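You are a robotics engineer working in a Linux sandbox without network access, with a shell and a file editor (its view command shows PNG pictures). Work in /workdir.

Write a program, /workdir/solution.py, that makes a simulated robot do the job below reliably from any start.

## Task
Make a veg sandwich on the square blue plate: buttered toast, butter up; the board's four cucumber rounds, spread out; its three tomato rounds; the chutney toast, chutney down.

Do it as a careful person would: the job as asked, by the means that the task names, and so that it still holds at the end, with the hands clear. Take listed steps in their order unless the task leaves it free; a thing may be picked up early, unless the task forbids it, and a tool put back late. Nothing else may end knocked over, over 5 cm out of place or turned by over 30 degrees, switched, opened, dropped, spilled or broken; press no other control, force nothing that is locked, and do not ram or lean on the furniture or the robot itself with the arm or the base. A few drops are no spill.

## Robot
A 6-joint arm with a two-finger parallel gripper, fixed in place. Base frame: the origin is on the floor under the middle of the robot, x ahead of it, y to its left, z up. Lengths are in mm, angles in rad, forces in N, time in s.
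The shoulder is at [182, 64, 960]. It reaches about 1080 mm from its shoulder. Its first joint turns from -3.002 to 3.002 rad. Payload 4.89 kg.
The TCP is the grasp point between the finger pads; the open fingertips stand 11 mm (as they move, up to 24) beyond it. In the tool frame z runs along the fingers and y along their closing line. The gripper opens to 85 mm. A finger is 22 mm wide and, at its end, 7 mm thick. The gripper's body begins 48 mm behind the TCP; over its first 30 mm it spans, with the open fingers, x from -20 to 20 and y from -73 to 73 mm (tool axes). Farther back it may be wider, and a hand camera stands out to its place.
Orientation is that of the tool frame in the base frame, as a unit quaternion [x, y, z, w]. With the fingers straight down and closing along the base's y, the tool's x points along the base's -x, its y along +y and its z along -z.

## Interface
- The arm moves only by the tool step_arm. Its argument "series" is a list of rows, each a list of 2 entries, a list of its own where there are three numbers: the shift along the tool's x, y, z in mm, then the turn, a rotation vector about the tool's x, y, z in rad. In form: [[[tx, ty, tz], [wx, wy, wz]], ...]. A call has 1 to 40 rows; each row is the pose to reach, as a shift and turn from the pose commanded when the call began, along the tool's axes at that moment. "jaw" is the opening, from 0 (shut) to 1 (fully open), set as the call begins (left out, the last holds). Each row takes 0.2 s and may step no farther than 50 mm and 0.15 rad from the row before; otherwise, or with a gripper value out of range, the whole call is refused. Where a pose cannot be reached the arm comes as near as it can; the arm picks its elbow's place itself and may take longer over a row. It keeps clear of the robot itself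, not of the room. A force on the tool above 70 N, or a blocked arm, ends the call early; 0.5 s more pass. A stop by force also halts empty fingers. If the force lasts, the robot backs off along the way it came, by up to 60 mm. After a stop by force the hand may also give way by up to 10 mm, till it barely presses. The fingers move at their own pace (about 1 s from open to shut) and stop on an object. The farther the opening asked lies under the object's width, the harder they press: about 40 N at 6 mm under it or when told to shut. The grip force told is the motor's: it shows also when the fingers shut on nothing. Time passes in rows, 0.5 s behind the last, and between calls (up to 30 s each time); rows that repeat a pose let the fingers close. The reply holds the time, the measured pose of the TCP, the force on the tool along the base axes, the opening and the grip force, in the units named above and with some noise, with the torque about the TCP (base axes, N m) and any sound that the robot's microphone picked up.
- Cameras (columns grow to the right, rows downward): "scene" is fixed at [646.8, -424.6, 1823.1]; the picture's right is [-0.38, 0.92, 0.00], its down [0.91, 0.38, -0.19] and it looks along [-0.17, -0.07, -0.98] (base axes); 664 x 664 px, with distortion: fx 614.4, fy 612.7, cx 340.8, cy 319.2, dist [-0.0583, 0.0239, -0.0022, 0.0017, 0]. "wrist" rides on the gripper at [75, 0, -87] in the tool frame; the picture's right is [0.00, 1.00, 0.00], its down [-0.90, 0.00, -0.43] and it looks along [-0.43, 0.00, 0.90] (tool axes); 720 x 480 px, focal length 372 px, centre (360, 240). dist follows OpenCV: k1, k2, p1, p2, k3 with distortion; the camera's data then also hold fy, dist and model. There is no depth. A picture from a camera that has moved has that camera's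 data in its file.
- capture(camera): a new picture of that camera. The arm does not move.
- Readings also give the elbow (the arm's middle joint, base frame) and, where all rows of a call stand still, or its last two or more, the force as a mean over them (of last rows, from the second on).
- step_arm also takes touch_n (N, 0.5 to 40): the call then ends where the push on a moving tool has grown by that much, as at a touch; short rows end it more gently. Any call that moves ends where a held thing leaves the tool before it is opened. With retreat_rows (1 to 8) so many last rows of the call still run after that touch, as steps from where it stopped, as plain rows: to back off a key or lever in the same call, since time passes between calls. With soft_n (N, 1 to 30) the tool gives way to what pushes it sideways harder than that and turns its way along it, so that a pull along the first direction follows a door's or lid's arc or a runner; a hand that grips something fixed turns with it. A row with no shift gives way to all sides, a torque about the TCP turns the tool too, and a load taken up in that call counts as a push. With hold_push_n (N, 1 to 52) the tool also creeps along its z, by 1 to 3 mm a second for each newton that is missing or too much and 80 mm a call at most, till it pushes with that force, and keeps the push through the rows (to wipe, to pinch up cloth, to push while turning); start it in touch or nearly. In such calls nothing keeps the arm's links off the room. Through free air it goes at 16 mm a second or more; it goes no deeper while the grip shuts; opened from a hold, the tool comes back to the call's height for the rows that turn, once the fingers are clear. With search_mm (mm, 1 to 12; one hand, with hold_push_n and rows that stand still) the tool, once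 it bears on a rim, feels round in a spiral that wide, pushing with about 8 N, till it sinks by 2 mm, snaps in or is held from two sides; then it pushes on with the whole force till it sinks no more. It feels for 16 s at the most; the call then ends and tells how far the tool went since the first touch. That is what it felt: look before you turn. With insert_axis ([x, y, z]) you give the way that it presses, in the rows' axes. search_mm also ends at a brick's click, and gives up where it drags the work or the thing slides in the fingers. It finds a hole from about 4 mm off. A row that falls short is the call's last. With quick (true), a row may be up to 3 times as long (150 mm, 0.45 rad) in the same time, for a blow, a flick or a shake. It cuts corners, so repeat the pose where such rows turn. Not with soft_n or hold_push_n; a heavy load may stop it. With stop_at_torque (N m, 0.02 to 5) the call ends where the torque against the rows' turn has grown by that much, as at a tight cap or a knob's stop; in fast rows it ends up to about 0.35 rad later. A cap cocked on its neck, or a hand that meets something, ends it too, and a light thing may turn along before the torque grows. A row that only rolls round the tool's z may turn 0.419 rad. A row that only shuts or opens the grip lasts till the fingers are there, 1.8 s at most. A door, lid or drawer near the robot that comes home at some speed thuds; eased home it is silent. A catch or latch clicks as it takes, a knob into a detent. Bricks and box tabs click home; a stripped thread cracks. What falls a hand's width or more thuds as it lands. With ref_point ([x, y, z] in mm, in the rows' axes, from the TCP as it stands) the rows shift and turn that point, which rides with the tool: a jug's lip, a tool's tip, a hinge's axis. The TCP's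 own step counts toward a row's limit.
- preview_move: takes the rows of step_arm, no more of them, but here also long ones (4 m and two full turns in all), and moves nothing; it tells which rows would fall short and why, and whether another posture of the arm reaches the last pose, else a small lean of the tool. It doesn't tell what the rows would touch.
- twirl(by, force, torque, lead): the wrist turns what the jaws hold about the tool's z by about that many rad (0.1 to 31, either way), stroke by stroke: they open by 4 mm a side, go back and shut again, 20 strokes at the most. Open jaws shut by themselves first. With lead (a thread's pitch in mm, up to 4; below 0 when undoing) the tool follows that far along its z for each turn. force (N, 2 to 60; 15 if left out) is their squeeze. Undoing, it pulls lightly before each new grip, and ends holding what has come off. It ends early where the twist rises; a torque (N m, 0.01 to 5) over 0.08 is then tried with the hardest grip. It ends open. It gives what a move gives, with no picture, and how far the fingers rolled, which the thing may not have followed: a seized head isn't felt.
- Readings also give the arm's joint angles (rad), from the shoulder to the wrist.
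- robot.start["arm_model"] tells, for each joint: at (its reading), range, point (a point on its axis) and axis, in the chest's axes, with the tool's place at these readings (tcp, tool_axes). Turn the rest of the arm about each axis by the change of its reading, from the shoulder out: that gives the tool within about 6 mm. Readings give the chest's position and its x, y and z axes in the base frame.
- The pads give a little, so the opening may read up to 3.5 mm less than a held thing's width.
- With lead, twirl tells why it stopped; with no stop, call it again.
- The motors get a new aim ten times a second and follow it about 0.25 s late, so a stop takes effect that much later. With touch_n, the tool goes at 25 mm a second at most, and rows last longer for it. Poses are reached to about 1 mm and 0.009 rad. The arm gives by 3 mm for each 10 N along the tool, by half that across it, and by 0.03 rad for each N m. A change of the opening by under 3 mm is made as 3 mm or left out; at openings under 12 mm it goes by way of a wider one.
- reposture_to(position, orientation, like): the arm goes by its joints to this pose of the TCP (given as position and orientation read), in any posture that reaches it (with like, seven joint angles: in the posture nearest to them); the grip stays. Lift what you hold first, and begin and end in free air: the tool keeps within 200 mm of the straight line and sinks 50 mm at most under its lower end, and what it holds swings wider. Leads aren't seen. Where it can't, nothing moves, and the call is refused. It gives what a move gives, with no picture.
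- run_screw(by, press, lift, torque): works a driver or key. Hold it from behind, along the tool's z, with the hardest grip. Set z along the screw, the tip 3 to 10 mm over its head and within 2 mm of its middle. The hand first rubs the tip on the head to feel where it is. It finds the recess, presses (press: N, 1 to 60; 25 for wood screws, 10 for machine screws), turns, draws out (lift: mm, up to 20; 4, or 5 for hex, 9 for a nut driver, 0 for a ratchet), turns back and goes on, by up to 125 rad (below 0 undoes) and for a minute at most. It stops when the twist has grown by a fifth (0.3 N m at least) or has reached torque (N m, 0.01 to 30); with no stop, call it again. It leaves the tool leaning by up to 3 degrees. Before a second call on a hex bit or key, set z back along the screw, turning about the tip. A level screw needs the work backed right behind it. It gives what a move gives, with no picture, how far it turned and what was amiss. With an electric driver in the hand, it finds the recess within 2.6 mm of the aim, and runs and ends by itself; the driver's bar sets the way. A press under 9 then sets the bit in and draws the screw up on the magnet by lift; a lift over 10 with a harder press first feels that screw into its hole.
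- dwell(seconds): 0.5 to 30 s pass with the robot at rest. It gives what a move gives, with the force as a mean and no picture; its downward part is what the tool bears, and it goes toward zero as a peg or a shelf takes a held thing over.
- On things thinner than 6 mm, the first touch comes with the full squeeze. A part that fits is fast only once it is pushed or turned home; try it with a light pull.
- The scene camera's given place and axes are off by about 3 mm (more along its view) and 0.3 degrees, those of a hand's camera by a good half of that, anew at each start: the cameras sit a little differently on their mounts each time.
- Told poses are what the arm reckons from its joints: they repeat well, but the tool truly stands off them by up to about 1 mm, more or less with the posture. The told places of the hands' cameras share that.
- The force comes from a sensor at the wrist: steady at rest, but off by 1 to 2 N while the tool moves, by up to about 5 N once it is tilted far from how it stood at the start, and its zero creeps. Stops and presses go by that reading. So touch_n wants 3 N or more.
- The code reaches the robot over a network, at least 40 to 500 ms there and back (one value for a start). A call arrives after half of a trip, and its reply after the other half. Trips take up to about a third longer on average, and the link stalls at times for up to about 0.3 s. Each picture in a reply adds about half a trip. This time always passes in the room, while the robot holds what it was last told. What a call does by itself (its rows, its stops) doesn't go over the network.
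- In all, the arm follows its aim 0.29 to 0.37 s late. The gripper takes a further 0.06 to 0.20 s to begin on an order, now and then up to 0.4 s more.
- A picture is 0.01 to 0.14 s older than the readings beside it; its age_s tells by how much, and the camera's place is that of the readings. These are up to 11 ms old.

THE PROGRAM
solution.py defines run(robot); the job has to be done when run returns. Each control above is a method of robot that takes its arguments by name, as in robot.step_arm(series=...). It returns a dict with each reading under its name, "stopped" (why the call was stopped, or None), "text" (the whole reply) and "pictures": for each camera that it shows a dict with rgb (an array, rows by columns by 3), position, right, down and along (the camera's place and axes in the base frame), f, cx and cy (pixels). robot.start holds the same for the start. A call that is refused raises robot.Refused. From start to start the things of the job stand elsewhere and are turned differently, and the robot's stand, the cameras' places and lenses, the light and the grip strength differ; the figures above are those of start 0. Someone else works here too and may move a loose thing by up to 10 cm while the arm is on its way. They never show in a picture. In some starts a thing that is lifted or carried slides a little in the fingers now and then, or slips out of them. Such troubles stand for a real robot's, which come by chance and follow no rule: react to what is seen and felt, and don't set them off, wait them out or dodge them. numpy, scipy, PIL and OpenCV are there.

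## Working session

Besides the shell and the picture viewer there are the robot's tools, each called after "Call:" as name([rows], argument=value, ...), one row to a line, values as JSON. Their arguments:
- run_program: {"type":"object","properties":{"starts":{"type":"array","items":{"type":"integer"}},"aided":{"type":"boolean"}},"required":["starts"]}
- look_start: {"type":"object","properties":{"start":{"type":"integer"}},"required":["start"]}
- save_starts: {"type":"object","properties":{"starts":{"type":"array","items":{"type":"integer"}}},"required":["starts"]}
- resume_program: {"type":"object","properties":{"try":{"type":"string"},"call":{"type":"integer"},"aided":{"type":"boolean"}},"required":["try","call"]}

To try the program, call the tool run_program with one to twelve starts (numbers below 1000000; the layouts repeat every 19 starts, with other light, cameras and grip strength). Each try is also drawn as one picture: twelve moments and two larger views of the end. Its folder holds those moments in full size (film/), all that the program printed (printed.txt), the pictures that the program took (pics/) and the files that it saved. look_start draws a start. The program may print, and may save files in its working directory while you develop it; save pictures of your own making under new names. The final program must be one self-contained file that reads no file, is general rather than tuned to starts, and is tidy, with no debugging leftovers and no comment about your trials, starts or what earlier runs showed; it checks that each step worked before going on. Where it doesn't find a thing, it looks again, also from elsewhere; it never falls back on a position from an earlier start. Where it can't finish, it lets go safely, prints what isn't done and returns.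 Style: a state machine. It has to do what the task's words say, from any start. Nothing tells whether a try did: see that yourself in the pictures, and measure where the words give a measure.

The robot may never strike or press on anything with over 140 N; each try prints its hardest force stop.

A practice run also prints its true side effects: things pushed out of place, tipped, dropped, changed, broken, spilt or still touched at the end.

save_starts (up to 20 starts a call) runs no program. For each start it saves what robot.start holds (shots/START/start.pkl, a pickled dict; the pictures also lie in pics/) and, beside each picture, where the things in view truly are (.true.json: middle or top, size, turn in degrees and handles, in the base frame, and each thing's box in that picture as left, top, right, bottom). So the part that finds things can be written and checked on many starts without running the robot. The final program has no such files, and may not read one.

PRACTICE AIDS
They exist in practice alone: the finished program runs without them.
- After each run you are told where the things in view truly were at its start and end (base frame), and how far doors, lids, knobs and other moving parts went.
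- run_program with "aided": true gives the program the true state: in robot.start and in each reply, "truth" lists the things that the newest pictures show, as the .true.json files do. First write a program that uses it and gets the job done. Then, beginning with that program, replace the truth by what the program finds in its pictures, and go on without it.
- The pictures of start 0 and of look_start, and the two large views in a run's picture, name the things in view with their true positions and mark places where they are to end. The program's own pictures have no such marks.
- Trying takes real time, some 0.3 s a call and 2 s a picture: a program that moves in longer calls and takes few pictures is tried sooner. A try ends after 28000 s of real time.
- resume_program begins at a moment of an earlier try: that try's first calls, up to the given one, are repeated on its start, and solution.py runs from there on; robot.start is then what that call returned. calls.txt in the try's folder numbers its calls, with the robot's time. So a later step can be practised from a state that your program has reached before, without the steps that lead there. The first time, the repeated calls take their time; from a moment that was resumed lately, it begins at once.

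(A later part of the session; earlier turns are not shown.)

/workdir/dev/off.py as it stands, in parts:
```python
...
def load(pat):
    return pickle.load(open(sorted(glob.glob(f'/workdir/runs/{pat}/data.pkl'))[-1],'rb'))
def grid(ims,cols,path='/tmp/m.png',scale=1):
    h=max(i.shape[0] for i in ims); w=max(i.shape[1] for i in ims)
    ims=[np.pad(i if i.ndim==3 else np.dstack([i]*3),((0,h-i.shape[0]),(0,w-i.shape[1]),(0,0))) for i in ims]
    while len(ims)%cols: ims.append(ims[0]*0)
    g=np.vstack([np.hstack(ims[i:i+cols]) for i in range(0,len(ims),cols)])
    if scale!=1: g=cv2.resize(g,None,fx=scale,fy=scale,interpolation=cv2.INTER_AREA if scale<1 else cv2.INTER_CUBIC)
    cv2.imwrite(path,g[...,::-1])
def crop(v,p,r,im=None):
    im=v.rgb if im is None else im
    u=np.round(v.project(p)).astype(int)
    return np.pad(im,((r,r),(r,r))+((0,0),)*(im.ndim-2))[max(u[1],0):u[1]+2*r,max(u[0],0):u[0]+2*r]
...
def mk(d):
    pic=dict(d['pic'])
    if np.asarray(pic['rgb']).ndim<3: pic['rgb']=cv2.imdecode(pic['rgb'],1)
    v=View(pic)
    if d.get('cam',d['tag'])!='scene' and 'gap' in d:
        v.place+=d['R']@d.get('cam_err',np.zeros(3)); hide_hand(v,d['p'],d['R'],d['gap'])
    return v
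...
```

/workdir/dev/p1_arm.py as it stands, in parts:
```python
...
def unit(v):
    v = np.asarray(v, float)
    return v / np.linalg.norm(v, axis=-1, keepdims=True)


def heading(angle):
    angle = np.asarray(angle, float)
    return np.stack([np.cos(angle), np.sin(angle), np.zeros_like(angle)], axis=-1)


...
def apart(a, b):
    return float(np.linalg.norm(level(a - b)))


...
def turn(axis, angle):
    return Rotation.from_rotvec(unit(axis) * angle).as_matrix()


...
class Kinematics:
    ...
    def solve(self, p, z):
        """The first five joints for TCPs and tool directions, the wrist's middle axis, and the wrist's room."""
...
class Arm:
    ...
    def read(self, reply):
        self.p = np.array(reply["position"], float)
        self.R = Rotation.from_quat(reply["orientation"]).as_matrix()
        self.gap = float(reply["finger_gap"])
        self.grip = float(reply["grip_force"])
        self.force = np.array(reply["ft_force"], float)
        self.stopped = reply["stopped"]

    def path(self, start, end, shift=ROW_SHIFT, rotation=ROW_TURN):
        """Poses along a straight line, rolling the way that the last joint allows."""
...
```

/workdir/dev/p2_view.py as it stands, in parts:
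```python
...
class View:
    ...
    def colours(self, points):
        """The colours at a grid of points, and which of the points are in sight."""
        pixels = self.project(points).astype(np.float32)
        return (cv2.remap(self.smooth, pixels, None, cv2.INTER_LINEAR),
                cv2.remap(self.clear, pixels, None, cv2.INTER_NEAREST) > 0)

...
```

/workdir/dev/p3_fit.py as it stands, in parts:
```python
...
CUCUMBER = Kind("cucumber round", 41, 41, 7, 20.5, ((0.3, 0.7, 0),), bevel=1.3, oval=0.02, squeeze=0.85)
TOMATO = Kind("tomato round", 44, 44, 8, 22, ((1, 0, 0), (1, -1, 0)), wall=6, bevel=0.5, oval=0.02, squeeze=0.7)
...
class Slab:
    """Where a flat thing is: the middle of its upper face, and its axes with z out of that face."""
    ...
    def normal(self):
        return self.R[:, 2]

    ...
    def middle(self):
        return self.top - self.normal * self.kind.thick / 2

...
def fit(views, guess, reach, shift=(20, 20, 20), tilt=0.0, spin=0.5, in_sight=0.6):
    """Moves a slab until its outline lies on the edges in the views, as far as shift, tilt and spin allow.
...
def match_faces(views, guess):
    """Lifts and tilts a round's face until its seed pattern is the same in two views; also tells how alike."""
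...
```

Call:
run_program(starts=[70,71,72,73,74,75,77,78], aided=true)

```text
start 70: the program ran to its end; ended at 286 s after 237 calls; force stops 0; side effects: none; picture: runs/029_start70/film.png
truly, at the start (base frame, mm): buttered toast middle [636.0, 508.0, 816.0], turned 9.0 degrees; cucumber round middle [42.0, 467.0, 775.0], turned 162.0 degrees; cucumber round middle [245.0, 589.0, 775.0], turned -156.0 degrees; cucumber round middle [220.0, 515.0, 775.0], turned -110.0 degrees; cucumber round middle [338.0, 462.0, 763.0], turned 12.0 degrees; tomato round middle [108.0, 551.0, 776.0], turned 153.0 degrees; tomato round middle [8.0, 618.0, 775.0], turned -83.0 degrees; tomato round middle [241.0, 432.0, 764.0], turned -5.0 degrees; chutney toast middle [627.0, 563.0, 816.0], turned 9.0 degrees; square blue plate middle [430.0, 547.0, 764.0], turned 3.0 degrees; pale wooden board middle [155.0, 545.0, 766.0], turned 0.0 degrees; steel bowl of green chutney middle [150.0, 722.0, 782.0], turned 180.0 degrees; block of soft butter middle [311.0, 765.0, 777.0]; steel butter dish middle [310.0, 765.0, 767.0], turned 180.0 degrees; toast rack middle [632.0, 535.0, 784.0], turned 9.0 degrees; bread slice middle [518.0, 788.0, 786.0]
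truly, at the end (base frame, mm): buttered toast middle [446.0, 499.0, 774.0], turned 180.0 degrees; cucumber round middle [42.0, 467.0, 775.0], turned 162.0 degrees; cucumber round middle [245.0, 589.0, 775.0], turned -156.0 degrees; cucumber round middle [220.0, 515.0, 775.0], turned -110.0 degrees; cucumber round middle [338.0, 462.0, 763.0], turned 12.0 degrees; tomato round middle [108.0, 551.0, 776.0], turned 153.0 degrees; tomato round middle [8.0, 618.0, 775.0], turned -83.0 degrees; tomato round middle [241.0, 432.0, 764.0], turned -5.0 degrees; chutney toast middle [627.0, 563.0, 816.0], turned 9.0 degrees; square blue plate middle [430.0, 547.0, 764.0], turned 3.0 degrees; toast rack middle [632.0, 535.0, 784.0], turned 9.0 degrees
plan {0: 'slide', 1: 'plate_lay', 3: 'drop_lift', 5: 'drop_mid', 6: 'drop_stack', 8: 'slide'}
Not done: buttered toast, cucumber round, cucumber round, cucumber round, cucumber round, tomato round, tomato round, tomato round, chutney toast. The last trouble: a toast is not to be seen in the rack.
troubles: ['the buttered toast slipped out of the fingers', 'a toast is not to be seen in the rack', 'a toast is not to be seen in the rack', 'a toast is not to be seen in the rack', 'a toast is not to be seen in the rack', 'a toast is not to be seen in the rack', 'a toast is not to be seen in the rack']

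start 71: the program ran to its end; ended at 981 s after 736 calls; force stops 0; side effects: none; picture: runs/029_start71/film.png
truly, at the start (base frame, mm): buttered toast middle [282.0, -482.0, 816.0], turned 177.0 degrees; cucumber round middle [694.0, -452.0, 771.0], turned -134.0 degrees; cucumber round middle [846.0, -493.0, 773.0], turned 27.0 degrees; cucumber round middle [465.0, -453.0, 764.0], turned -34.0 degrees; cucumber round middle [559.0, -602.0, 775.0], turned 13.0 degrees; tomato round middle [808.0, -610.0, 776.0], turned 115.0 degrees; tomato round middle [573.0, -485.0, 776.0], turned -110.0 degrees; tomato round middle [658.0, -573.0, 776.0], turned -87.0 degrees; chutney toast middle [280.0, -538.0, 816.0], turned 177.0 degrees; square blue plate middle [454.0, -511.0, 769.0], turned -97.0 degrees; toast rack middle [281.0, -510.0, 784.0], turned 177.0 degrees
truly, at the end (base frame, mm): buttered toast middle [448.0, -563.0, 771.0], turned -7.0 degrees; cucumber round middle [425.0, -535.0, 781.0], turned 0.0 degrees; cucumber round middle [420.0, -584.0, 781.0], turned -27.0 degrees; chutney toast middle [452.0, -563.0, 799.0], turned 174.0 degrees; square blue plate middle [448.0, -554.0, 764.0], turned -97.0 degrees; toast rack middle [281.0, -510.0, 784.0], turned 177.0 degrees; bread slice middle [332.0, -788.0, 786.0]; bread slice middle [330.0, -791.0, 773.0]; plate of spare bread middle [330.0, -790.0, 769.0], turned 40.0 degrees; block of soft butter middle [539.0, -765.0, 777.0]; steel butter dish middle [540.0, -765.0, 767.0], turned 0.0 degrees; steel chutney spoon middle [179.0, -788.0, 766.0], turned 84.0 degrees; pale wooden board middle [695.0, -545.0, 766.0], turned -180.0 degrees; steel bowl of green chutney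 middle [700.0, -722.0, 782.0], turned 0.0 degrees
plan {0: 'slide', 2: 'piece_after', 3: 'plate_lay', 6: 'drop_lift', 7: 'drop_mid', 8: 'rack'}
troubles: ['the fingers did not find a cucumber round', 'a tomato round slipped out of the fingers', 'a tomato round slipped out of the fingers', 'the toasts are not where they were seen']

start 72: the program ran to its end; ended at 967 s after 831 calls; force stops 0; side effects: none; picture: runs/029_start72/film.png
truly, at the start (base frame, mm): buttered toast middle [153.0, -400.0, 816.0], turned -179.0 degrees; cucumber round middle [428.0, -507.0, 769.0], turned 45.0 degrees; cucumber round middle [544.0, -340.0, 763.0], turned 20.0 degrees; cucumber round middle [376.0, -360.0, 768.0], turned 6.0 degrees; cucumber round middle [462.0, -385.0, 775.0], turned -27.0 degrees; tomato round middle [739.0, -501.0, 776.0], turned 19.0 degrees; tomato round middle [641.0, -451.0, 776.0], turned 93.0 degrees; tomato round middle [660.0, -366.0, 776.0], turned 87.0 degrees; chutney toast middle [154.0, -456.0, 816.0], turned -179.0 degrees; square blue plate middle [340.0, -455.0, 764.0], turned 180.0 degrees; pale wooden board middle [595.0, -445.0, 766.0], turned 180.0 degrees; block of soft butter middle [439.0, -665.0, 777.0]; steel butter dish middle [440.0, -665.0, 767.0], turned 0.0 degrees; steel bowl of green chutney middle [600.0, -622.0, 782.0], turned 0.0 degrees; toast rack middle [154.0, -428.0, 784.0], turned -179.0 degrees; bread slice middle [232.0, -688.0, 786.0]
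truly, at the end (base frame, mm): buttered toast middle [341.0, -451.0, 771.0], turned -90.0 degrees; chutney toast middle [342.0, -454.0, 799.0], turned 90.0 degrees; square blue plate middle [340.0, -455.0, 764.0], turned 180.0 degrees; toast rack middle [154.0, -428.0, 784.0], turned -179.0 degrees; bread slice middle [232.0, -688.0, 786.0]; bread slice middle [230.0, -691.0, 773.0]; plate of spare bread middle [230.0, -690.0, 769.0], turned 40.0 degrees; block of soft butter middle [439.0, -665.0, 777.0]; steel butter dish middle [440.0, -665.0, 767.0], turned 0.0 degrees; steel chutney spoon middle [79.0, -688.0, 766.0], turned 84.0 degrees; pale wooden board middle [595.0, -445.0, 766.0], turned 180.0 degrees; steel bowl of green chutney middle [600.0, -622.0, 782.0], turned 0.0 degrees
plan {0: 'rack', 1: 'drop_mid', 2: 'drop_stack', 6: 'drop_lift', 7: 'drop_mid', 8: 'rack'}
troubles: ['the toasts are not where they were seen', 'a cucumber round slipped out of the fingers', 'a cucumber round slipped out of the fingers', 'a tomato round slipped out of the fingers', 'a tomato round slipped out of the fingers', 'the toasts are not where they were seen']

start 73: the program ran to its end; ended at 838 s after 657 calls; force stops 0; side effects: none; picture: runs/029_start73/film.png
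truly, at the start (base frame, mm): buttered toast middle [142.0, -502.0, 816.0], turned 174.0 degrees; cucumber round middle [744.0, -436.0, 763.0], turned 113.0 degrees; cucumber round middle [742.0, -507.0, 775.0], turned -128.0 degrees; cucumber round middle [660.0, -432.0, 763.0], turned 67.0 degrees; cucumber round middle [589.0, -482.0, 775.0], turned 7.0 degrees; tomato round middle [442.0, -579.0, 773.0], turned -88.0 degrees; tomato round middle [363.0, -419.0, 764.0], turned 15.0 degrees; tomato round middle [668.0, -524.0, 776.0], turned 134.0 degrees; chutney toast middle [136.0, -558.0, 816.0], turned 174.0 degrees; square blue plate middle [326.0, -553.0, 764.0], turned 90.0 degrees; toast rack middle [139.0, -530.0, 784.0], turned 174.0 degrees; pale wooden board middle [595.0, -545.0, 766.0], turned -180.0 degrees
truly, at the end (base frame, mm): buttered toast middle [330.0, -562.0, 771.0], turned 0.0 degrees; cucumber round middle [360.0, -587.0, 781.0], turned 73.0 degrees; chutney toast middle [322.0, -565.0, 799.0], turned 90.0 degrees; square blue plate middle [326.0, -553.0, 764.0], turned 90.0 degrees; toast rack middle [139.0, -530.0, 784.0], turned 174.0 degrees; bread slice middle [232.0, -788.0, 786.0]; bread slice middle [230.0, -791.0, 773.0]; plate of spare bread middle [230.0, -790.0, 769.0], turned 40.0 degrees; steel chutney spoon middle [79.0, -788.0, 766.0], turned 84.0 degrees; block of soft butter middle [439.0, -765.0, 777.0]; steel butter dish middle [440.0, -765.0, 767.0], turned 0.0 degrees; pale wooden board middle [595.0, -545.0, 766.0], turned -180.0 degrees
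plan {0: 'slide', 2: 'piece_before', 5: 'piece_after', 6: 'drop_lift', 7: 'drop_mid', 8: 'slide'}
troubles: ['a tomato round is not where it was seen', 'a tomato round slipped out of the fingers', 'a tomato round slipped out of the fingers']

start 74: the program ran to its end; ended at 884 s after 720 calls; force stops 0; side effects: none; picture: runs/029_start74/film.png
truly, at the start (base frame, mm): buttered toast middle [251.0, -459.0, 816.0], turned 153.0 degrees; cucumber round middle [825.0, -426.0, 775.0], turned 20.0 degrees; cucumber round middle [570.0, -447.0, 775.0], turned -179.0 degrees; cucumber round middle [387.0, -389.0, 769.0], turned 2.0 degrees; cucumber round middle [645.0, -439.0, 775.0], turned -123.0 degrees; tomato round middle [807.0, -547.0, 776.0], turned 59.0 degrees; tomato round middle [725.0, -566.0, 776.0], turned -127.0 degrees; tomato round middle [547.0, -516.0, 775.0], turned -138.0 degrees; chutney toast middle [225.0, -509.0, 816.0], turned 153.0 degrees; square blue plate middle [418.0, -474.0, 764.0], turned 27.0 degrees; toast rack middle [238.0, -484.0, 784.0], turned 153.0 degrees; steel chutney spoon middle [179.0, -738.0, 766.0], turned 84.0 degrees; bread slice middle [332.0, -738.0, 786.0]; bread slice middle [330.0, -741.0, 773.0]; plate of spare bread middle [330.0, -740.0, 769.0], turned 40.0 degrees
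truly, at the end (base frame, mm): buttered toast middle [429.0, -481.0, 771.0], turned -64.0 degrees; cucumber round middle [410.0, -523.0, 781.0], turned -12.0 degrees; cucumber round middle [429.0, -497.0, 786.0], turned -157.0 degrees; cucumber round middle [394.0, -468.0, 781.0], turned 2.0 degrees; cucumber round middle [455.0, -485.0, 787.0], turned -103.0 degrees; tomato round middle [807.0, -547.0, 776.0], turned 59.0 degrees; tomato round middle [725.0, -566.0, 776.0], turned -127.0 degrees; tomato round middle [547.0, -516.0, 775.0], turned -138.0 degrees; chutney toast middle [225.0, -509.0, 816.0], turned 153.0 degrees; square blue plate middle [418.0, -474.0, 764.0], turned 27.0 degrees; toast rack middle [238.0, -484.0, 784.0], turned 153.0 degrees; bread slice middle [332.0, -738.0, 786.0]; bread slice middle [330.0, -741.0, 773.0]; plate of spare bread middle [330.0, -740.0, 769.0], turned 40.0 degrees; steel chutney spoon middle [179.0, -738.0, 766.0], turned 84.0 degrees; block of soft butter middle [539.0, -715.0, 777.0]
plan {0: 'plate_lay', 1: 'piece_after', 2: 'drop_mid', 3: 'drop_stack', 4: 'drop_lift', 8: 'rack'}
Not done: cucumber round, cucumber round, tomato round, tomato round, tomato round, chutney toast. The last trouble: a cucumber round did not come to lie where it should.
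troubles: ['a cucumber round is not where it was seen', 'a cucumber round slipped out of the fingers', 'a cucumber round slipped out of the fingers', 'a cucumber round did not come to lie where it should', 'the fingers did not find a cucumber round', 'a cucumber round did not come to lie where it should', 'a cucumber round did not come to lie where it should', 'a cucumber round did not come to lie where it should', 'a cucumber round did not come to lie where it should']

start 75: the program ran to its end; ended at 681 s after 625 calls; force stops 0; side effects: none; picture: runs/029_start75/film.png
truly, at the start (base frame, mm): buttered toast middle [167.0, -555.0, 816.0], turned -172.0 degrees; cucumber round middle [720.0, -534.0, 775.0], turned 20.0 degrees; cucumber round middle [468.0, -488.0, 763.0], turned -149.0 degrees; cucumber round middle [651.0, -493.0, 763.0], turned 20.0 degrees; cucumber round middle [532.0, -558.0, 775.0], turned 49.0 degrees; tomato round middle [421.0, -674.0, 764.0], turned 76.0 degrees; tomato round middle [642.0, -569.0, 776.0], turned 13.0 degrees; tomato round middle [794.0, -539.0, 774.0], turned -134.0 degrees; chutney toast middle [175.0, -611.0, 816.0], turned -172.0 degrees; square blue plate middle [350.0, -558.0, 764.0], turned -96.0 degrees; toast rack middle [171.0, -583.0, 784.0], turned -172.0 degrees; steel chutney spoon middle [129.0, -838.0, 766.0], turned 84.0 degrees; bread slice middle [282.0, -838.0, 786.0]; bread slice middle [280.0, -841.0, 773.0]; plate of spare bread middle [280.0, -840.0, 769.0], turned 40.0 degrees
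truly, at the end (base frame, mm): buttered toast middle [349.0, -566.0, 771.0], turned -5.0 degrees; cucumber round middle [376.0, -544.0, 781.0], turned -8.0 degrees; cucumber round middle [321.0, -590.0, 781.0], turned 150.0 degrees; cucumber round middle [370.0, -594.0, 781.0], turned -8.0 degrees; cucumber round middle [326.0, -540.0, 781.0], turned 77.0 degrees; tomato round middle [324.0, -578.0, 789.0], turned 17.0 degrees; tomato round middle [372.0, -583.0, 789.0], turned -2.0 degrees; tomato round middle [794.0, -539.0, 774.0], turned -134.0 degrees; chutney toast middle [175.0, -611.0, 816.0], turned -172.0 degrees; square blue plate middle [350.0, -558.0, 764.0], turned -96.0 degrees; toast rack middle [171.0, -583.0, 784.0], turned -172.0 degrees; steel chutney spoon middle [129.0, -838.0, 766.0], turned 84.0 degrees; bread slice middle [282.0, -838.0, 786.0]; bread slice middle [280.0, -841.0, 773.0]; plate of spare bread middle [280.0, -840.0, 769.0], turned 40.0 degrees
plan {0: 'slide', 3: 'piece_after', 4: 'piece_before', 5: 'plate_lay', 7: 'drop_mid', 8: 'slide'}
Not done: tomato round, chutney toast. The last trouble: a tomato round is not where it was seen.
troubles: ['the fingers did not find a cucumber round', 'a tomato round is not where it was seen', 'a tomato round is not where it was seen', 'a tomato round is not to be seen', 'a tomato round is not to be seen', 'a tomato round is not where it was seen', 'a tomato round is not where it was seen', 'a tomato round is not where it was seen']

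start 77: the program ran to its end; ended at 1029 s after 711 calls; force stops 0; side effects: none; picture: runs/029_start77/film.png
truly, at the start (base frame, mm): buttered toast middle [333.0, -634.0, 816.0], turned -178.0 degrees; cucumber round middle [772.0, -556.0, 775.0], turned -111.0 degrees; cucumber round middle [592.0, -663.0, 774.0], turned 89.0 degrees; cucumber round middle [511.0, -555.0, 769.0], turned -122.0 degrees; cucumber round middle [620.0, -547.0, 773.0], turned 96.0 degrees; tomato round middle [823.0, -721.0, 774.0], turned 20.0 degrees; tomato round middle [753.0, -672.0, 776.0], turned -85.0 degrees; tomato round middle [686.0, -635.0, 776.0], turned 175.0 degrees; chutney toast middle [335.0, -690.0, 816.0], turned -178.0 degrees; square blue plate middle [499.0, -641.0, 764.0], turned 179.0 degrees
truly, at the end (base frame, mm): buttered toast middle [495.0, -641.0, 771.0], turned -1.0 degrees; chutney toast middle [498.0, -638.0, 799.0], turned 179.0 degrees; square blue plate middle [499.0, -641.0, 764.0], turned 179.0 degrees; pale wooden board middle [754.0, -635.0, 766.0], turned 179.0 degrees; block of soft butter middle [589.0, -865.0, 777.0]; steel butter dish middle [590.0, -865.0, 767.0], turned 0.0 degrees; toast rack middle [334.0, -662.0, 784.0], turned -178.0 degrees; steel bowl of green chutney middle [750.0, -822.0, 782.0], turned 0.0 degrees; bread slice middle [382.0, -888.0, 786.0]; plate of spare bread middle [380.0, -890.0, 769.0], turned 40.0 degrees; steel chutney spoon middle [229.0, -888.0, 766.0], turned 84.0 degrees
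plan {0: 'rack', 1: 'drop_mid', 2: 'drop_mid', 5: 'drop_lift', 7: 'piece_after', 8: 'plate_lay'}
troubles: ['the toasts are not where they were seen', 'a cucumber round slipped out of the fingers', 'a cucumber round slipped out of the fingers', 'a tomato round slipped out of the fingers', 'no grip reaches a tomato round']

start 78: the program ran to its end; ended at 1055 s after 710 calls; force stops 0; side effects: none; picture: runs/029_start78/film.png
truly, at the start (base frame, mm): buttered toast middle [146.0, -524.0, 816.0], turned 161.0 degrees; cucumber round middle [739.0, -468.0, 775.0], turned 122.0 degrees; cucumber round middle [500.0, -493.0, 775.0], turned 114.0 degrees; cucumber round middle [640.0, -437.0, 763.0], turned 149.0 degrees; cucumber round middle [381.0, -627.0, 769.0], turned -11.0 degrees; tomato round middle [726.0, -599.0, 776.0], turned 92.0 degrees; tomato round middle [529.0, -626.0, 775.0], turned 172.0 degrees; tomato round middle [400.0, -438.0, 764.0], turned 171.0 degrees; chutney toast middle [128.0, -577.0, 816.0], turned 161.0 degrees; square blue plate middle [337.0, -529.0, 764.0], turned 172.0 degrees; toast rack middle [137.0, -550.0, 784.0], turned 161.0 degrees; steel chutney spoon middle [79.0, -788.0, 766.0], turned 84.0 degrees; bread slice middle [232.0, -788.0, 786.0]; bread slice middle [230.0, -791.0, 773.0]; plate of spare bread middle [230.0, -790.0, 769.0], turned 40.0 degrees
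truly, at the end (base frame, mm): buttered toast middle [339.0, -537.0, 771.0], turned -8.0 degrees; cucumber round middle [310.0, -558.0, 781.0], turned 107.0 degrees; chutney toast middle [343.0, -537.0, 799.0], turned 172.0 degrees; square blue plate middle [337.0, -529.0, 764.0], turned 172.0 degrees; toast rack middle [137.0, -550.0, 784.0], turned 161.0 degrees; bread slice middle [232.0, -788.0, 786.0]; bread slice middle [230.0, -791.0, 773.0]; plate of spare bread middle [230.0, -790.0, 769.0], turned 40.0 degrees; block of soft butter middle [439.0, -765.0, 777.0]; steel butter dish middle [440.0, -765.0, 767.0], turned 0.0 degrees; steel chutney spoon middle [79.0, -788.0, 766.0], turned 84.0 degrees; pale wooden board middle [601.0, -541.0, 766.0], turned -179.0 degrees; steel bowl of green chutney middle [600.0, -722.0, 782.0], turned 0.0 degrees
plan {0: 'slide', 1: 'drop_mid', 2: 'piece_after', 6: 'plate_lay', 7: 'drop_lift', 8: 'plate_lay'}
troubles: ['a cucumber round slipped out of the fingers', 'a cucumber round is not where it was seen', 'a tomato round slipped out of the fingers', 'the plate is not where it was seen']
```

```bash
cd /workdir; cd runs; awk '/UPSET plate_lay/{f=1} f' 029_start75/log.txt | grep -v "toasts=\|board=\|plate=\|pinch\|rested=" | cut -c1-170 | head -60
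```

```text
  ** UPSET plate_lay at 5
#427 lay_round (pic 56)
    seen=tomat[306.6, -583.9, 829.2] t1 y-22 s0.81 slid=[0.39, 0.55, 0.02] grip=1.00  <err [-0.4, 0.1, 0.2] t0 y-10>
    seen=tomat[370.8, -582.1, 829.4] t2 y-15 s0.88 slid=[-0.23, 0.12, -0.09] grip=0.70  <err [-0.2, -0.1, 0.4] t0 y-2>
#438 check_round (pic 58)
    found=tomat[370.9, -582.8, 788.0] t1 y0 s0.97 off=[1.03, -0.12, -1.09] flat=tomat[371.0, -582.8, 789.0] t0 y-0 s0.98  <err [-1.1, 0.2, -1.0] t0 y-2>  <err [-1.0, 0.2,
#443 take_round (pic 60)
    piece=tomat[421.6, -674.6, 765.4] t0 y-0 s0.96  <err [0.6, -0.6, 1.4] t0 y76>
    seen=tomat[421.0, -673.3, 764.3] t0 y-0 s0.96 moved=[-0.6, 1.33, 0.01] rim=[0.0, 0.0, 20.16] normal=[0.01, -0.0, -1.0]  <err [0.0, 0.7, 0.3] t0 y76>
    gap=43.50 grip=0.60 lean=0.00 held=tomat[-0.0, 0.0, 20.7] t180 y-90 s0.00
#476 lay_round (pic 63)
    seen=tomat[323.0, -577.8, 829.9] t1 y-60 s0.76 slid=[-0.17, -0.39, -0.01] grip=0.60  <err [-0.0, -0.8, -0.1] t1 y16>
#484 check_round (pic 64)
    found=tomat[323.7, -578.0, 791.0] t0 y0 s0.96 off=[-0.0, -0.1, 1.88] flat=tomat[323.9, -578.6, 789.2] t0 y0 s0.90  <err [-0.3, -0.0, 2.0] t0 y17>  <err [-0.1, -0.6, 0
#489 take_round (pic 66)
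    piece=tomat[793.1, -539.5, 775.6] t23 y3 s0.33  <err [-0.9, -0.5, 1.6] t30 y-134>
    piece=tomat[790.1, -539.3, 775.5] t21 y-0 s0.14  <err [-3.9, -0.3, 1.5] t30 y-134>
    piece=tomat[792.7, -539.5, 775.2] t23 y-4 s0.23  <err [-1.3, -0.5, 1.2] t30 y-134>
  !! TROUBLE a tomato round is not where it was seen
#504 recover (pic 72)
#506 survey (pic 72)
    loose=[t[579, -799]0.11]
#517 take_round (pic 77)
    piece=tomat[576.4, -860.9, 757.4] t1 y0 s0.20  <err [204.4, -277.9, -31.6] t0 y-2>
    piece=tomat[587.4, -808.4, 756.9] t1 y1 s0.19  <err [215.4, -225.4, -32.1] t0 y-2>
    piece=tomat[573.1, -855.2, 766.6] t23 y-1 s0.01  <err [201.1, -272.2, -22.4] t0 y-2>
  !! TROUBLE a tomato round is not where it was seen
#532 recover (pic 83)
#534 survey (pic 83)
      preview (row 6: joint 6 at its end (1 is at the shoulder); short by 25.0 mm an
      preview (row 6: joint 6 at its end (1 is at the shoulder); short by 24.0 mm an
    loose=[]
#547 take_round (pic 88)
  !! TROUBLE a tomato round is not to be seen
#547 recover (pic 88)
#549 survey (pic 88)
    loose=[]
#560 take_round (pic 93)
  !! TROUBLE a tomato round is not to be seen
#560 recover (pic 93)
#562 survey (pic 93)
    loose=[t[805, -680]0.13]
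#573 take_round (pic 98)
    piece=tomat[768.3, -733.7, 757.2] t12 y-0 s0.17  <err [-25.7, -194.7, -16.8] t30 y-134>
    piece=tomat[767.4, -732.6, 758.3] t1 y-0 s0.15  <err [-26.6, -193.6, -15.7] t30 y-134>
    piece=tomat[765.8, -732.7, 757.5] t1 y0 s0.17  <err [-28.2, -193.7, -16.5] t30 y-134>
  !! TROUBLE a tomato round is not where it was seen
#588 recover (pic 104)
#590 survey (pic 104)
    loose=[t[184, -678]0.12]
#601 take_round (pic 109)
    piece=tomat[188.1, -684.1, 777.9] t13 y0 s0.01  <err [-135.9, -106.1, -11.1] t0 y17>
  !! TROUBLE a tomato round is not where it was seen
#606 recover (pic 111)
#608 survey (pic 111)
    loose=[t[194, -476]0.11]
#619 take_round (pic 116)
    piece=tomat[195.2, -480.7, 757.8] t1 y0 s0.15  <err [-128.8, 97.3, -31.2] t0 y17>
  !! TROUBLE a tomato round is not where it was seen
```

```bash
cd /workdir/runs; awk '/UPSET drop_stack/{f=1} f' 029_start74/log.txt | grep -v "toasts=\|board=\|plate=\|rested=\|recover\|survey" | cut -c1-210 | head -60
```

```text
  ** UPSET drop_stack at 3
#316 lay_round (pic 51)
    seen=cucum[446.6, -483.0, 821.9] t1 y6 s0.36 slid=[7.47, 0.14, -0.28] grip=0.10  <err [25.6, 9.0, 33.9] t0 y-163>
  !! TROUBLE a cucumber round slipped out of the fingers
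    loose=[c[646, -439]0.88, c[742, -669]0.32, t[724, -571]0.91, t[804, -547]0.91, t[544, -517]0.87]
#334 take_round (pic 57)
    piece=cucum[644.7, -438.5, 777.0] t0 y0 s0.94  <err [-0.3, 0.5, 2.0] t0 y-123>
    seen=cucum[645.1, -439.5, 775.1] t0 y0 s0.93 moved=[0.34, -0.97, 0.0] rim=[0.0, 0.0, 20.51] normal=[0.0, 0.0, -1.0]  <err [0.1, -0.5, 0.1] t0 y-123>
    pinch True 41.70:42.4/0.1 41.45:41.2/0.0 40.75:41.2/0.1 40.50:40.4/0.1 39.95:40.4/0.1 39.70:40.4/0.1 39.45:40.0/1.0
    gap=40.00 grip=1.10 lean=0.00 held=cucum[0.2, -0.0, 20.8] t180 y130 s0.00
#379 lay_round (pic 60)
    seen=cucum[454.9, -486.4, 822.2] t0 y35 s0.91 slid=[-1.25, 0.29, -0.1] grip=1.10  <err [-0.1, -0.4, -0.8] t1 y-88>
#387 check_round (pic 61)
    found=cucum[452.5, -484.0, 788.2] t16 y-1 s0.86 off=[-0.21, 2.61, 6.97] flat=cucum[454.9, -486.2, 781.0] t0 y0 s0.53  <err [-0.5, 1.0, 1.2] t15 y-81>  <err [1.9, -1.2, -6.0] t15 y-81>
  !! TROUBLE a cucumber round did not come to lie where it should
    loose=[c[454, -484]0.86, c[747, -691]0.29, t[807, -543]0.93, t[725, -571]0.92, t[547, -515]0.89]
#405 take_round (pic 68)
    piece=cucum[453.4, -484.9, 787.9] t14 y-0 s0.72  <err [0.4, 0.1, 0.9] t15 y-81>
    seen=cucum[453.7, -483.6, 785.2] t14 y-0 s0.95 moved=[0.31, 1.31, -0.26] rim=[0.0, 0.0, 19.51] normal=[-0.1, 0.01, -0.99]  <err [0.7, 1.4, -1.8] t15 y-81>
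    pinch False 42.24:42.8T/0.1 42.12:42.8/0.1 42.00:41.6/0.2 41.88:41.6/0.2 41.76:42.0T/0.2 41.64:42.0/0.2 41.52:42.0/0.1
    missed=cucum[455.5, -482.0, 784.7] t14 y-0 s0.97  <err [0.5, 1.0, -1.3] t14 y-85>
  !! TROUBLE the fingers did not find a cucumber round
      preview (row 6: joint 6 at its end (1 is at the shoulder); short by 12.0 mm an
    loose=[c[453, -484]0.72, c[745, -667]0.42, t[807, -545]0.95, t[723, -571]0.94, t[545, -517]0.93]
#461 take_round (pic 77)
      preview (row 6: joint 6 at its end (1 is at the shoulder); short by 30.0 mm an
    piece=cucum[455.3, -482.1, 787.0] t14 y-0 s0.93  <err [0.3, 0.9, 1.0] t14 y-85>
    seen=cucum[455.6, -482.4, 785.6] t14 y-0 s0.97 moved=[0.36, -0.32, -0.01] rim=[0.0, -0.0, 18.51] normal=[-0.1, 0.01, -1.0]  <err [0.6, 0.6, -0.4] t14 y-85>
    pinch True 40.10:40.0/0.5 39.98:40.0/0.3 39.86:40.0/0.1 39.74:40.0/0.0 39.62:40.0/0.2 39.50:40.0/0.1 39.38:39.6/1.1
    gap=39.60 grip=1.10 lean=8.59 held=cucum[0.7, -0.0, 18.5] t175 y-151 s0.00
#515 lay_round (pic 80)
    seen=cucum[453.5, -484.9, 822.7] t4 y1 s0.96 slid=[-0.04, 0.4, -0.07] grip=1.20  <err [0.5, 0.1, -0.3] t5 y-85>
#523 check_round (pic 81)
    found=cucum[453.2, -485.9, 787.4] t15 y-1 s0.85 off=[0.45, 0.63, 6.24] flat=cucum[452.8, -485.7, 781.1] t0 y0 s0.53  <err [0.2, 0.1, 0.4] t15 y-85>  <err [-0.2, 0.3, -5.9] t15 y-85>
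  !! TROUBLE a cucumber round did not come to lie where it should
    loose=[c[454, -486]0.85, c[657, -673]0.30, t[809, -545]0.89, t[725, -571]0.88, t[547, -513]0.87]
#541 take_round (pic 88)
    piece=cucum[452.7, -485.6, 787.7] t15 y-1 s0.88  <err [-0.3, 0.4, 0.7] t15 y-85>
    seen=cucum[453.5, -485.3, 785.8] t15 y-1 s0.97 moved=[0.88, 0.33, -0.25] rim=[-0.0, 0.0, 19.51] normal=[-0.13, -0.01, -0.99]  <err [0.5, 0.7, -1.2] t15 y-85>
    pinch True 41.95:42.4T/0.1 41.70:42.4/0.1 41.45:41.2/0.1 40.75:41.2/0.0 40.50:40.4/0.1 39.95:40.4/0.1 39.70:39.6/0.9
    gap=39.60 grip=0.80 lean=8.59 held=cucum[0.5, 0.0, 19.9] t173 y-160 s0.00
#580 lay_round (pic 91)
    seen=cucum[454.8, -485.8, 823.6] t2 y-4 s0.93 slid=[-1.06, 0.22, -0.11] grip=0.90  <err [0.8, 0.2, -0.4] t0 y-90>
#588 check_round (pic 92)
    found=cucum[452.3, -485.1, 787.8] t16 y-1 s0.82 off=[-0.35, 1.89, 6.55] flat=cucum[453.5, -486.3, 781.1] t0 y0 s0.42  <err [-0.7, -0.1, 0.8] t16 y-89>  <err [0.5, -1.3, -5.9] t16 y-89>
  !! TROUBLE a cucumber round did not come to lie where it should
    loose=[c[454, -485]0.82, c[747, -691]0.30, t[723, -571]0.92, t[807, -543]0.92, t[543, -515]0.70]
#606 take_round (pic 99)
    piece=cucum[452.9, -485.3, 787.9] t16 y-1 s0.69  <err [-0.1, -0.3, 0.9] t16 y-89>
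    seen=cucum[452.8, -484.6, 786.0] t16 y-1 s0.94 moved=[-0.11, 0.63, -0.09] rim=[-0.0, -0.0, 19.51] normal=[0.03, -0.02, -1.0]  <err [-0.2, 0.4, -1.0] t16 y-89>
    pinch True 42.60:42.4/0.0 41.95:42.4/0.1 41.70:42.4/0.1 41.45:41.2/0.1 40.75:41.2/0.0 40.50:40.8/0.9
    gap=40.80 grip=1.10 lean=17.19 held=cucum[-0.1, 0.1, 19.3] t178 y-130 s0.00
#639 lay_round (pic 102)
    seen=cucum[454.4, -486.7, 822.2] t1 y-5 s0.96 slid=[-0.63, 0.55, -0.06] grip=1.00  <err [0.4, 0.3, -0.8] t1 y-95>
      #645 stopped: stopped in row 3: the force on the tool changed by as much as was aske F=[-0.8, 0.0, 1.1] p=[452.5, -486.2, 808.1]
#647 check_round (pic 103)
    found=cucum[452.6, -486.4, 787.8] t15 y-1 s0.90 off=[-0.4, 0.63, 6.56] flat=cucum[452.8, -486.8, 781.2] t0 y-0 s0.54  <err [0.6, -0.4, 0.8] t16 y-95>  <err [0.8, -0.8, -5.8] t16 y-95>
  !! TROUBLE a cucumber round did not come to lie where it should
    loose=[c[453, -485]0.90, c[742, -667]0.32, t[724, -571]0.92, t[804, -547]0.92, t[542, -523]0.81]
#665 take_round (pic 110)
```

```bash
cd /workdir; python3 - <<'EOF'
exec(open('/workdir/dev/off.py').read())
D=load('029_start75')
c=np.array([794.,-539,776])
ims=[cv2.resize(crop(mk(D[i]),c,75),None,fx=2.5,fy=2.5,interpolation=cv2.INTER_CUBIC) for i in range(66,72)]
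grid(ims,3)
for i in (66,68,70):
    pair=[mk(D[i]),mk(D[i+1])]
    print([ (v.place-c).round() for v in pair])
    g=Slab(TOMATO,c+[0,0,2])
    leans = [np.eye(3)] + [turn(heading(way), 0.5) for way in np.arange(6) * np.pi / 3]
    fits = [fit(pair, Slab(g.kind, g.top, lean), 7.0, (10, 10, 6), tilt=0.3) for lean in leans]
    for f in sorted(fits,key=lambda f:-f.score)[:3]:
        m=match_faces(pair,f); h=fit(pair,m,3.0,(5,5,0))
        print('  rough',f.middle.round(1),f.normal.round(2),round(f.score,2),'| face',m.middle.round(1),m.normal.round(2),round(m.score,2),'| outline',round(h.score,2))
EOF
```

```text
[array([-54., -41., 188.]), array([ 58.,  26., 188.])]
  rough [ 792.7 -539.6  774.5] [ 0.35 -0.11  0.93] 0.89 | face [ 792.6 -539.8  775.8] [ 0.39 -0.06  0.92] 0.66 | outline 0.76
  rough [ 792.8 -539.6  774.4] [ 0.19 -0.23  0.95] 0.86 | face [ 792.  -540.3  776. ] [ 0.39 -0.06  0.92] 0.65 | outline 0.77
  rough [ 793.3 -539.8  775.3] [ 0.23 -0.03  0.97] 0.8 | face [ 792.7 -539.7  775.6] [ 0.38 -0.06  0.92] 0.65 | outline 0.76
[array([-17.,  99., 167.]), array([-84., -14., 178.])]
  rough [ 792.  -538.8  775.7] [ 0.46 -0.04  0.89] 0.89 | face [ 791.8 -538.9  776.3] [0.49 0.   0.87] 0.99 | outline 0.89
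  rough [ 790.8 -540.   772.3] [0.35 0.07 0.94] 0.76 | face [ 788.8 -538.4  777.7] [0.48 0.01 0.88] 0.76 | outline 0.89
  rough [ 791.4 -539.3  773.1] [ 0.28 -0.    0.96] 0.74 | face [ 790.6 -538.6  775.1] [ 0.34 -0.05  0.94] 0.43 | outline 0.75
[array([-59., -90., 170.]), array([ 62., -45., 185.])]
  rough [ 792.8 -539.8  776.5] [ 0.46 -0.02  0.89] 0.91 | face [ 792.7 -540.   776.9] [ 0.5  -0.    0.87] 0.99 | outline 0.87
  rough [ 792.3 -539.4  773.5] [ 0.31 -0.08  0.95] 0.88 | face [ 792.  -540.   775.4] [ 0.37 -0.1   0.92] 0.55 | outline 0.76
  rough [ 792.  -539.2  773.5] [ 0.35 -0.14  0.93] 0.87 | face [ 791.9 -540.1  775.5] [ 0.37 -0.1   0.92] 0.55 | outline 0.75
```

View /tmp/m.png

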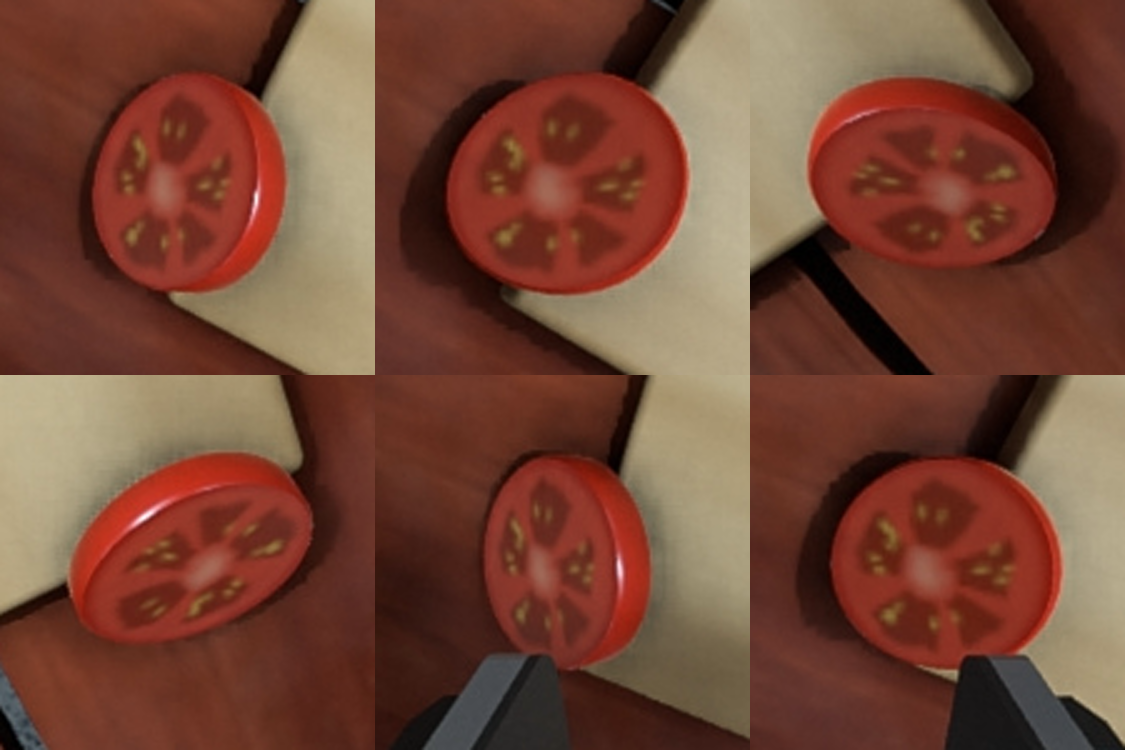

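```bash
cd /workdir; nproc; cat > dev/e_fit.py <<'EOF'
exec(open('/workdir/dev/off.py').read())
import multiprocessing as mp,os
cv2.setNumThreads(1)
def cases():
    if os.path.exists('/tmp/cases.pkl'): return pickle.load(open('/tmp/cases.pkl','rb'))
    C=[]
    for f in sorted(glob.glob('/workdir/runs/02[789]_*/data.pkl')):
        D=pickle.load(open(f,'rb'))
        for i,(a,b) in enumerate(zip(D,D[1:])):
            if a['tag']==b['tag'] and a['tag'] in('take_round','check_round') and a['gap']>80 and b['gap']>80 and np.abs(a['R']-b['R']).max()<0.02 and 100<np.linalg.norm(a['p']-b['p'])<160:
                va,vb=mk(a),mk(b); mid=(va.place+vb.place)/2
                for t in a['truth']:
                    if ' round' in t['name'] and 'tilt' in t:
                        c=np.array(t['centre']); tl=min(t['tilt'],180-t['tilt'])
                        if np.linalg.norm(c-mid)<260 and all(v.colours((c+heading(np.arange(8)*np.pi/4)*26)[None])[1].all() for v in(va,vb)):
                            if a['tag']=='take_round' and c[2]<779: C.append((f[14:25],i,a,b,t['name'],c,tl,'loose'))
                            elif a['tag']=='check_round' and (c[2]>785 or not any('tomato' in u['name'] and u['centre'][2]>785 for u in a['truth'])) and c[2]>779: C.append((f[14:25],i,a,b,t['name'],c,tl,'stack'))
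    rng=np.random.default_rng(0)
    C=[c for c in C if (c[6]>20) or rng.random()<(0.35 if c[6]>5 else 0.12)]
    pickle.dump(C,open('/tmp/cases.pkl','wb')); return C
C=cases()
def one(k):
    n,i,a,b,name,c,tl,where=C[k]; kind=TOMATO if 'tomato' in name else CUCUMBER
    rng=np.random.default_rng(k)
    g=Slab(kind,np.r_[c[:2]+rng.normal(0,2.5,2),774 if where=='loose' else c[2]+kind.thick/2])
    t0=time.process_time(); f=FIT([mk(a),mk(b)],g)
    return k,apart(f.middle,c),f.middle[2]-c[2],np.degrees(f.tilt)-tl,f.score,time.process_time()-t0
def bench(fn,label):
    global FIT; FIT=fn
    with mp.Pool(os.cpu_count()) as P: R=np.array(P.map(one,range(len(C))))
    bad=(R[:,1]>3)|(np.abs(R[:,3])>5)
    print(label,'n',len(R),'bad',bad.sum(),'bad&score>.5',(bad&(R[:,4]>0.5)).sum(),'score<.5',(R[:,4]<0.5).sum(),'score<.35',(R[:,4]<0.35).sum(),'xy95 %.1f tilt95 %.1f t %.2f'%(np.percentile(R[:,1],95),np.percentile(abs(R[:,3]),95),R[:,5].mean()))
    print('   ',[f"{C[int(r[0])][0][-2:]}:{C[int(r[0])][1]}{C[int(r[0])][4][0]}{C[int(r[0])][7][0]} t{C[int(r[0])][6]:.0f} e{r[1]:.0f}/{r[3]:.0f} s{r[4]:.2f}" for r in R[bad|(R[:,4]<0.5)]][:14])
    return R
EOF
cat > /tmp/b1.py <<'EOF'
exec(open('/workdir/dev/e_fit.py').read())
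bench(fit_round,'old')
def new(views,guess,n=3,ways=6):
    leans = [np.eye(3)] + [turn(heading(way), 0.5) for way in np.arange(ways) * 2*np.pi / ways]
    fits = sorted((fit(views, Slab(guess.kind, guess.top, lean), 7.0, (10, 10, 6), tilt=0.3) for lean in leans),key=lambda f:-f.score)
    best=replace(guess,score=-1)
    for start in [fits[0],Slab(guess.kind,fits[0].top),*fits[1:]]:
        for _ in range(2):
            face=match_faces(views,start)
            start=fit(views,face,3.0,(5,5,0))
            best=max(best,replace(start,score=start.score*max(face.score,0)**2),key=lambda f:f.score)
            if face.score>0.93 and start.score>0.7: return best
    return best
bench(new,'new')
EOF
OMP_NUM_THREADS=1 OPENBLAS_NUM_THREADS=1 python3 /tmp/b1.py
```

```text
2
old n 133 bad 12 bad&score>.5 0 score<.5 13 score<.35 10 xy95 1.6 tilt95 8.8 t 0.34
    ['55:48ts t0 e1/1 s0.50', '56:20tl t30 e1/-16 s0.06', '56:56tl t29 e1/-8 s0.31', '42:45cs t0 e1/7 s0.27', '56:18tl t30 e2/-12 s0.09', '56:56tl t30 e2/-9 s0.29', '56:58tl t30 e1/-7 s0.12', '74:81cs t17 e1/-13 s0.47', '74:103cs t16 e2/-11 s0.42', '74:110tl t30 e4/-23 s0.05', '75:32tl t30 e2/-11 s0.10', '75:66tl t30 e1/-7 s0.33', '75:68tl t30 e4/-9 s0.14']
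new n 133 bad 9 bad&score>.5 2 score<.5 7 score<.35 6 xy95 1.7 tilt95 8.0 t 0.46
    ['56:20tl t30 e2/-8 s0.11', '56:56tl t29 e1/-8 s0.31', '42:45cs t0 e1/8 s0.58', '56:18tl t30 e2/-10 s0.13', '56:56tl t30 e2/-10 s0.30', '74:81cs t17 e1/-10 s0.55', '74:103cs t16 e2/-11 s0.42', '74:110tl t30 e2/-9 s0.07', '75:32tl t30 e2/-11 s0.10']
```

```bash
cd /workdir; cat > /tmp/b2.py <<'EOF'
exec(open('/workdir/dev/e_fit.py').read())
def mf(views, guess, radius=19, blurs=(4.0,1.5), cell=0.5):
    steps = np.arange(-20, 20.1, cell)
    plane = np.stack(np.meshgrid(steps, steps), -1)
    inside = np.linalg.norm(plane, axis=-1) < radius
    mask = inside.astype(np.float32)
    sight = unit(sum(unit(view.place - guess.top) for view in views))
    aside = unit(np.cross(sight, views[1].place - views[0].place))
    def pose(x):
        return guess.top + sight * x[0], guess.R @ Rotation.from_rotvec([x[1] / 20, x[2] / 20, 0]).as_matrix()
    def pattern(view, points, blur):
        green = view.colours(points)[0][..., 1] * mask
        near, far = (cv2.GaussianBlur(green, (0, 0), size)[inside] / cv2.GaussianBlur(mask, (0, 0), size)[inside] for size in (blur, 2.5 * blur))
        return unit(near - far + 1e-6)
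    def misfit(x, blur):
        top, R = pose(x)
        points = top + plane @ R[:, :2].T
        return pattern(views[0], points + aside * x[3], blur) - pattern(views[1], points - aside * x[3], blur)
    x = np.zeros(4)
    for blur in blurs:
        for _ in range(6):
            error = misfit(x, blur)
            slope = np.column_stack([misfit(x + d, blur) - misfit(x - d, blur) for d in 0.3 * np.eye(4)]) / 0.6
            x -= np.clip(np.linalg.solve(slope.T @ slope + 1e-4 * np.eye(4), slope.T @ error), -3, 3)
    return Slab(guess.kind, *pose(x), 1 - np.sum(misfit(x, 1.5) ** 2) / 2)
def new(views,guess,r0=15,second=True):
    leans = [np.eye(3)] + [turn(heading(way), 0.5) for way in np.arange(6) * np.pi / 3]
    fits = [fit(views, Slab(guess.kind, guess.top, lean), 7.0, (10, 10, 6), tilt=0.3) for lean in leans]
    rough = max(fits, key=lambda found: found.score - 0.03 * found.tilt)
    face=max((mf(views,s,r0) for s in (rough,Slab(guess.kind,rough.top))),key=lambda f:f.score)
    found=fit(views,face,3.0,(5,5,0))
    if second:
        face=mf(views,found,18,(1.5,)); found=fit(views,face,3.0,(5,5,0))
    return replace(found, score=found.score * face.score ** 2)
bench(lambda v,g:new(v,g,15,False),'r15')
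bench(lambda v,g:new(v,g,15,True),'r15+18')
bench(lambda v,g:new(v,g,13,True),'r13+18')
EOF
OMP_NUM_THREADS=1 OPENBLAS_NUM_THREADS=1 python3 /tmp/b2.py
```

```text
r15 n 133 bad 7 bad&score>.5 0 score<.5 12 score<.35 7 xy95 1.8 tilt95 3.9 t 0.32
    ['40:32cs t0 e1/2 s0.44', '49:42cs t0 e1/3 s0.35', '56:20tl t30 e2/-7 s0.07', '56:24cs t0 e1/4 s0.34', '56:42cs t0 e1/3 s0.48', '42:45cs t0 e0/25 s0.03', '56:18tl t30 e2/-9 s0.08', '58:24cl t29 e2/-4 s0.25', '74:81cs t17 e0/-9 s0.48', '74:103cs t16 e2/-9 s0.42', '74:110tl t30 e7/-2 s0.03', '75:32tl t30 e2/-7 s0.08']
r15+18 n 133 bad 7 bad&score>.5 0 score<.5 9 score<.35 5 xy95 1.7 tilt95 2.2 t 0.34
    ['40:32cs t0 e2/2 s0.49', '49:42cs t0 e1/0 s0.42', '56:20tl t30 e2/-6 s0.06', '42:45cs t0 e0/26 s0.02', '56:18tl t30 e2/-9 s0.08', '74:81cs t17 e1/-13 s0.50', '74:103cs t16 e2/-6 s0.37', '74:110tl t30 e9/-1 s0.02', '75:32tl t30 e2/-6 s0.06']
r13+18 n 133 bad 4 bad&score>.5 1 score<.5 8 score<.35 5 xy95 1.6 tilt95 1.8 t 0.34
    ['40:32cs t0 e2/2 s0.48', '49:42cs t0 e1/0 s0.42', '56:20tl t30 e2/-2 s0.06', '42:45cs t0 e1/31 s0.02', '56:18tl t30 e1/-1 s0.05', '58:24cl t29 e1/-0 s0.17', '74:81cs t17 e1/-14 s0.51', '74:103cs t16 e2/-6 s0.36', '74:110tl t30 e4/17 s0.03']
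```

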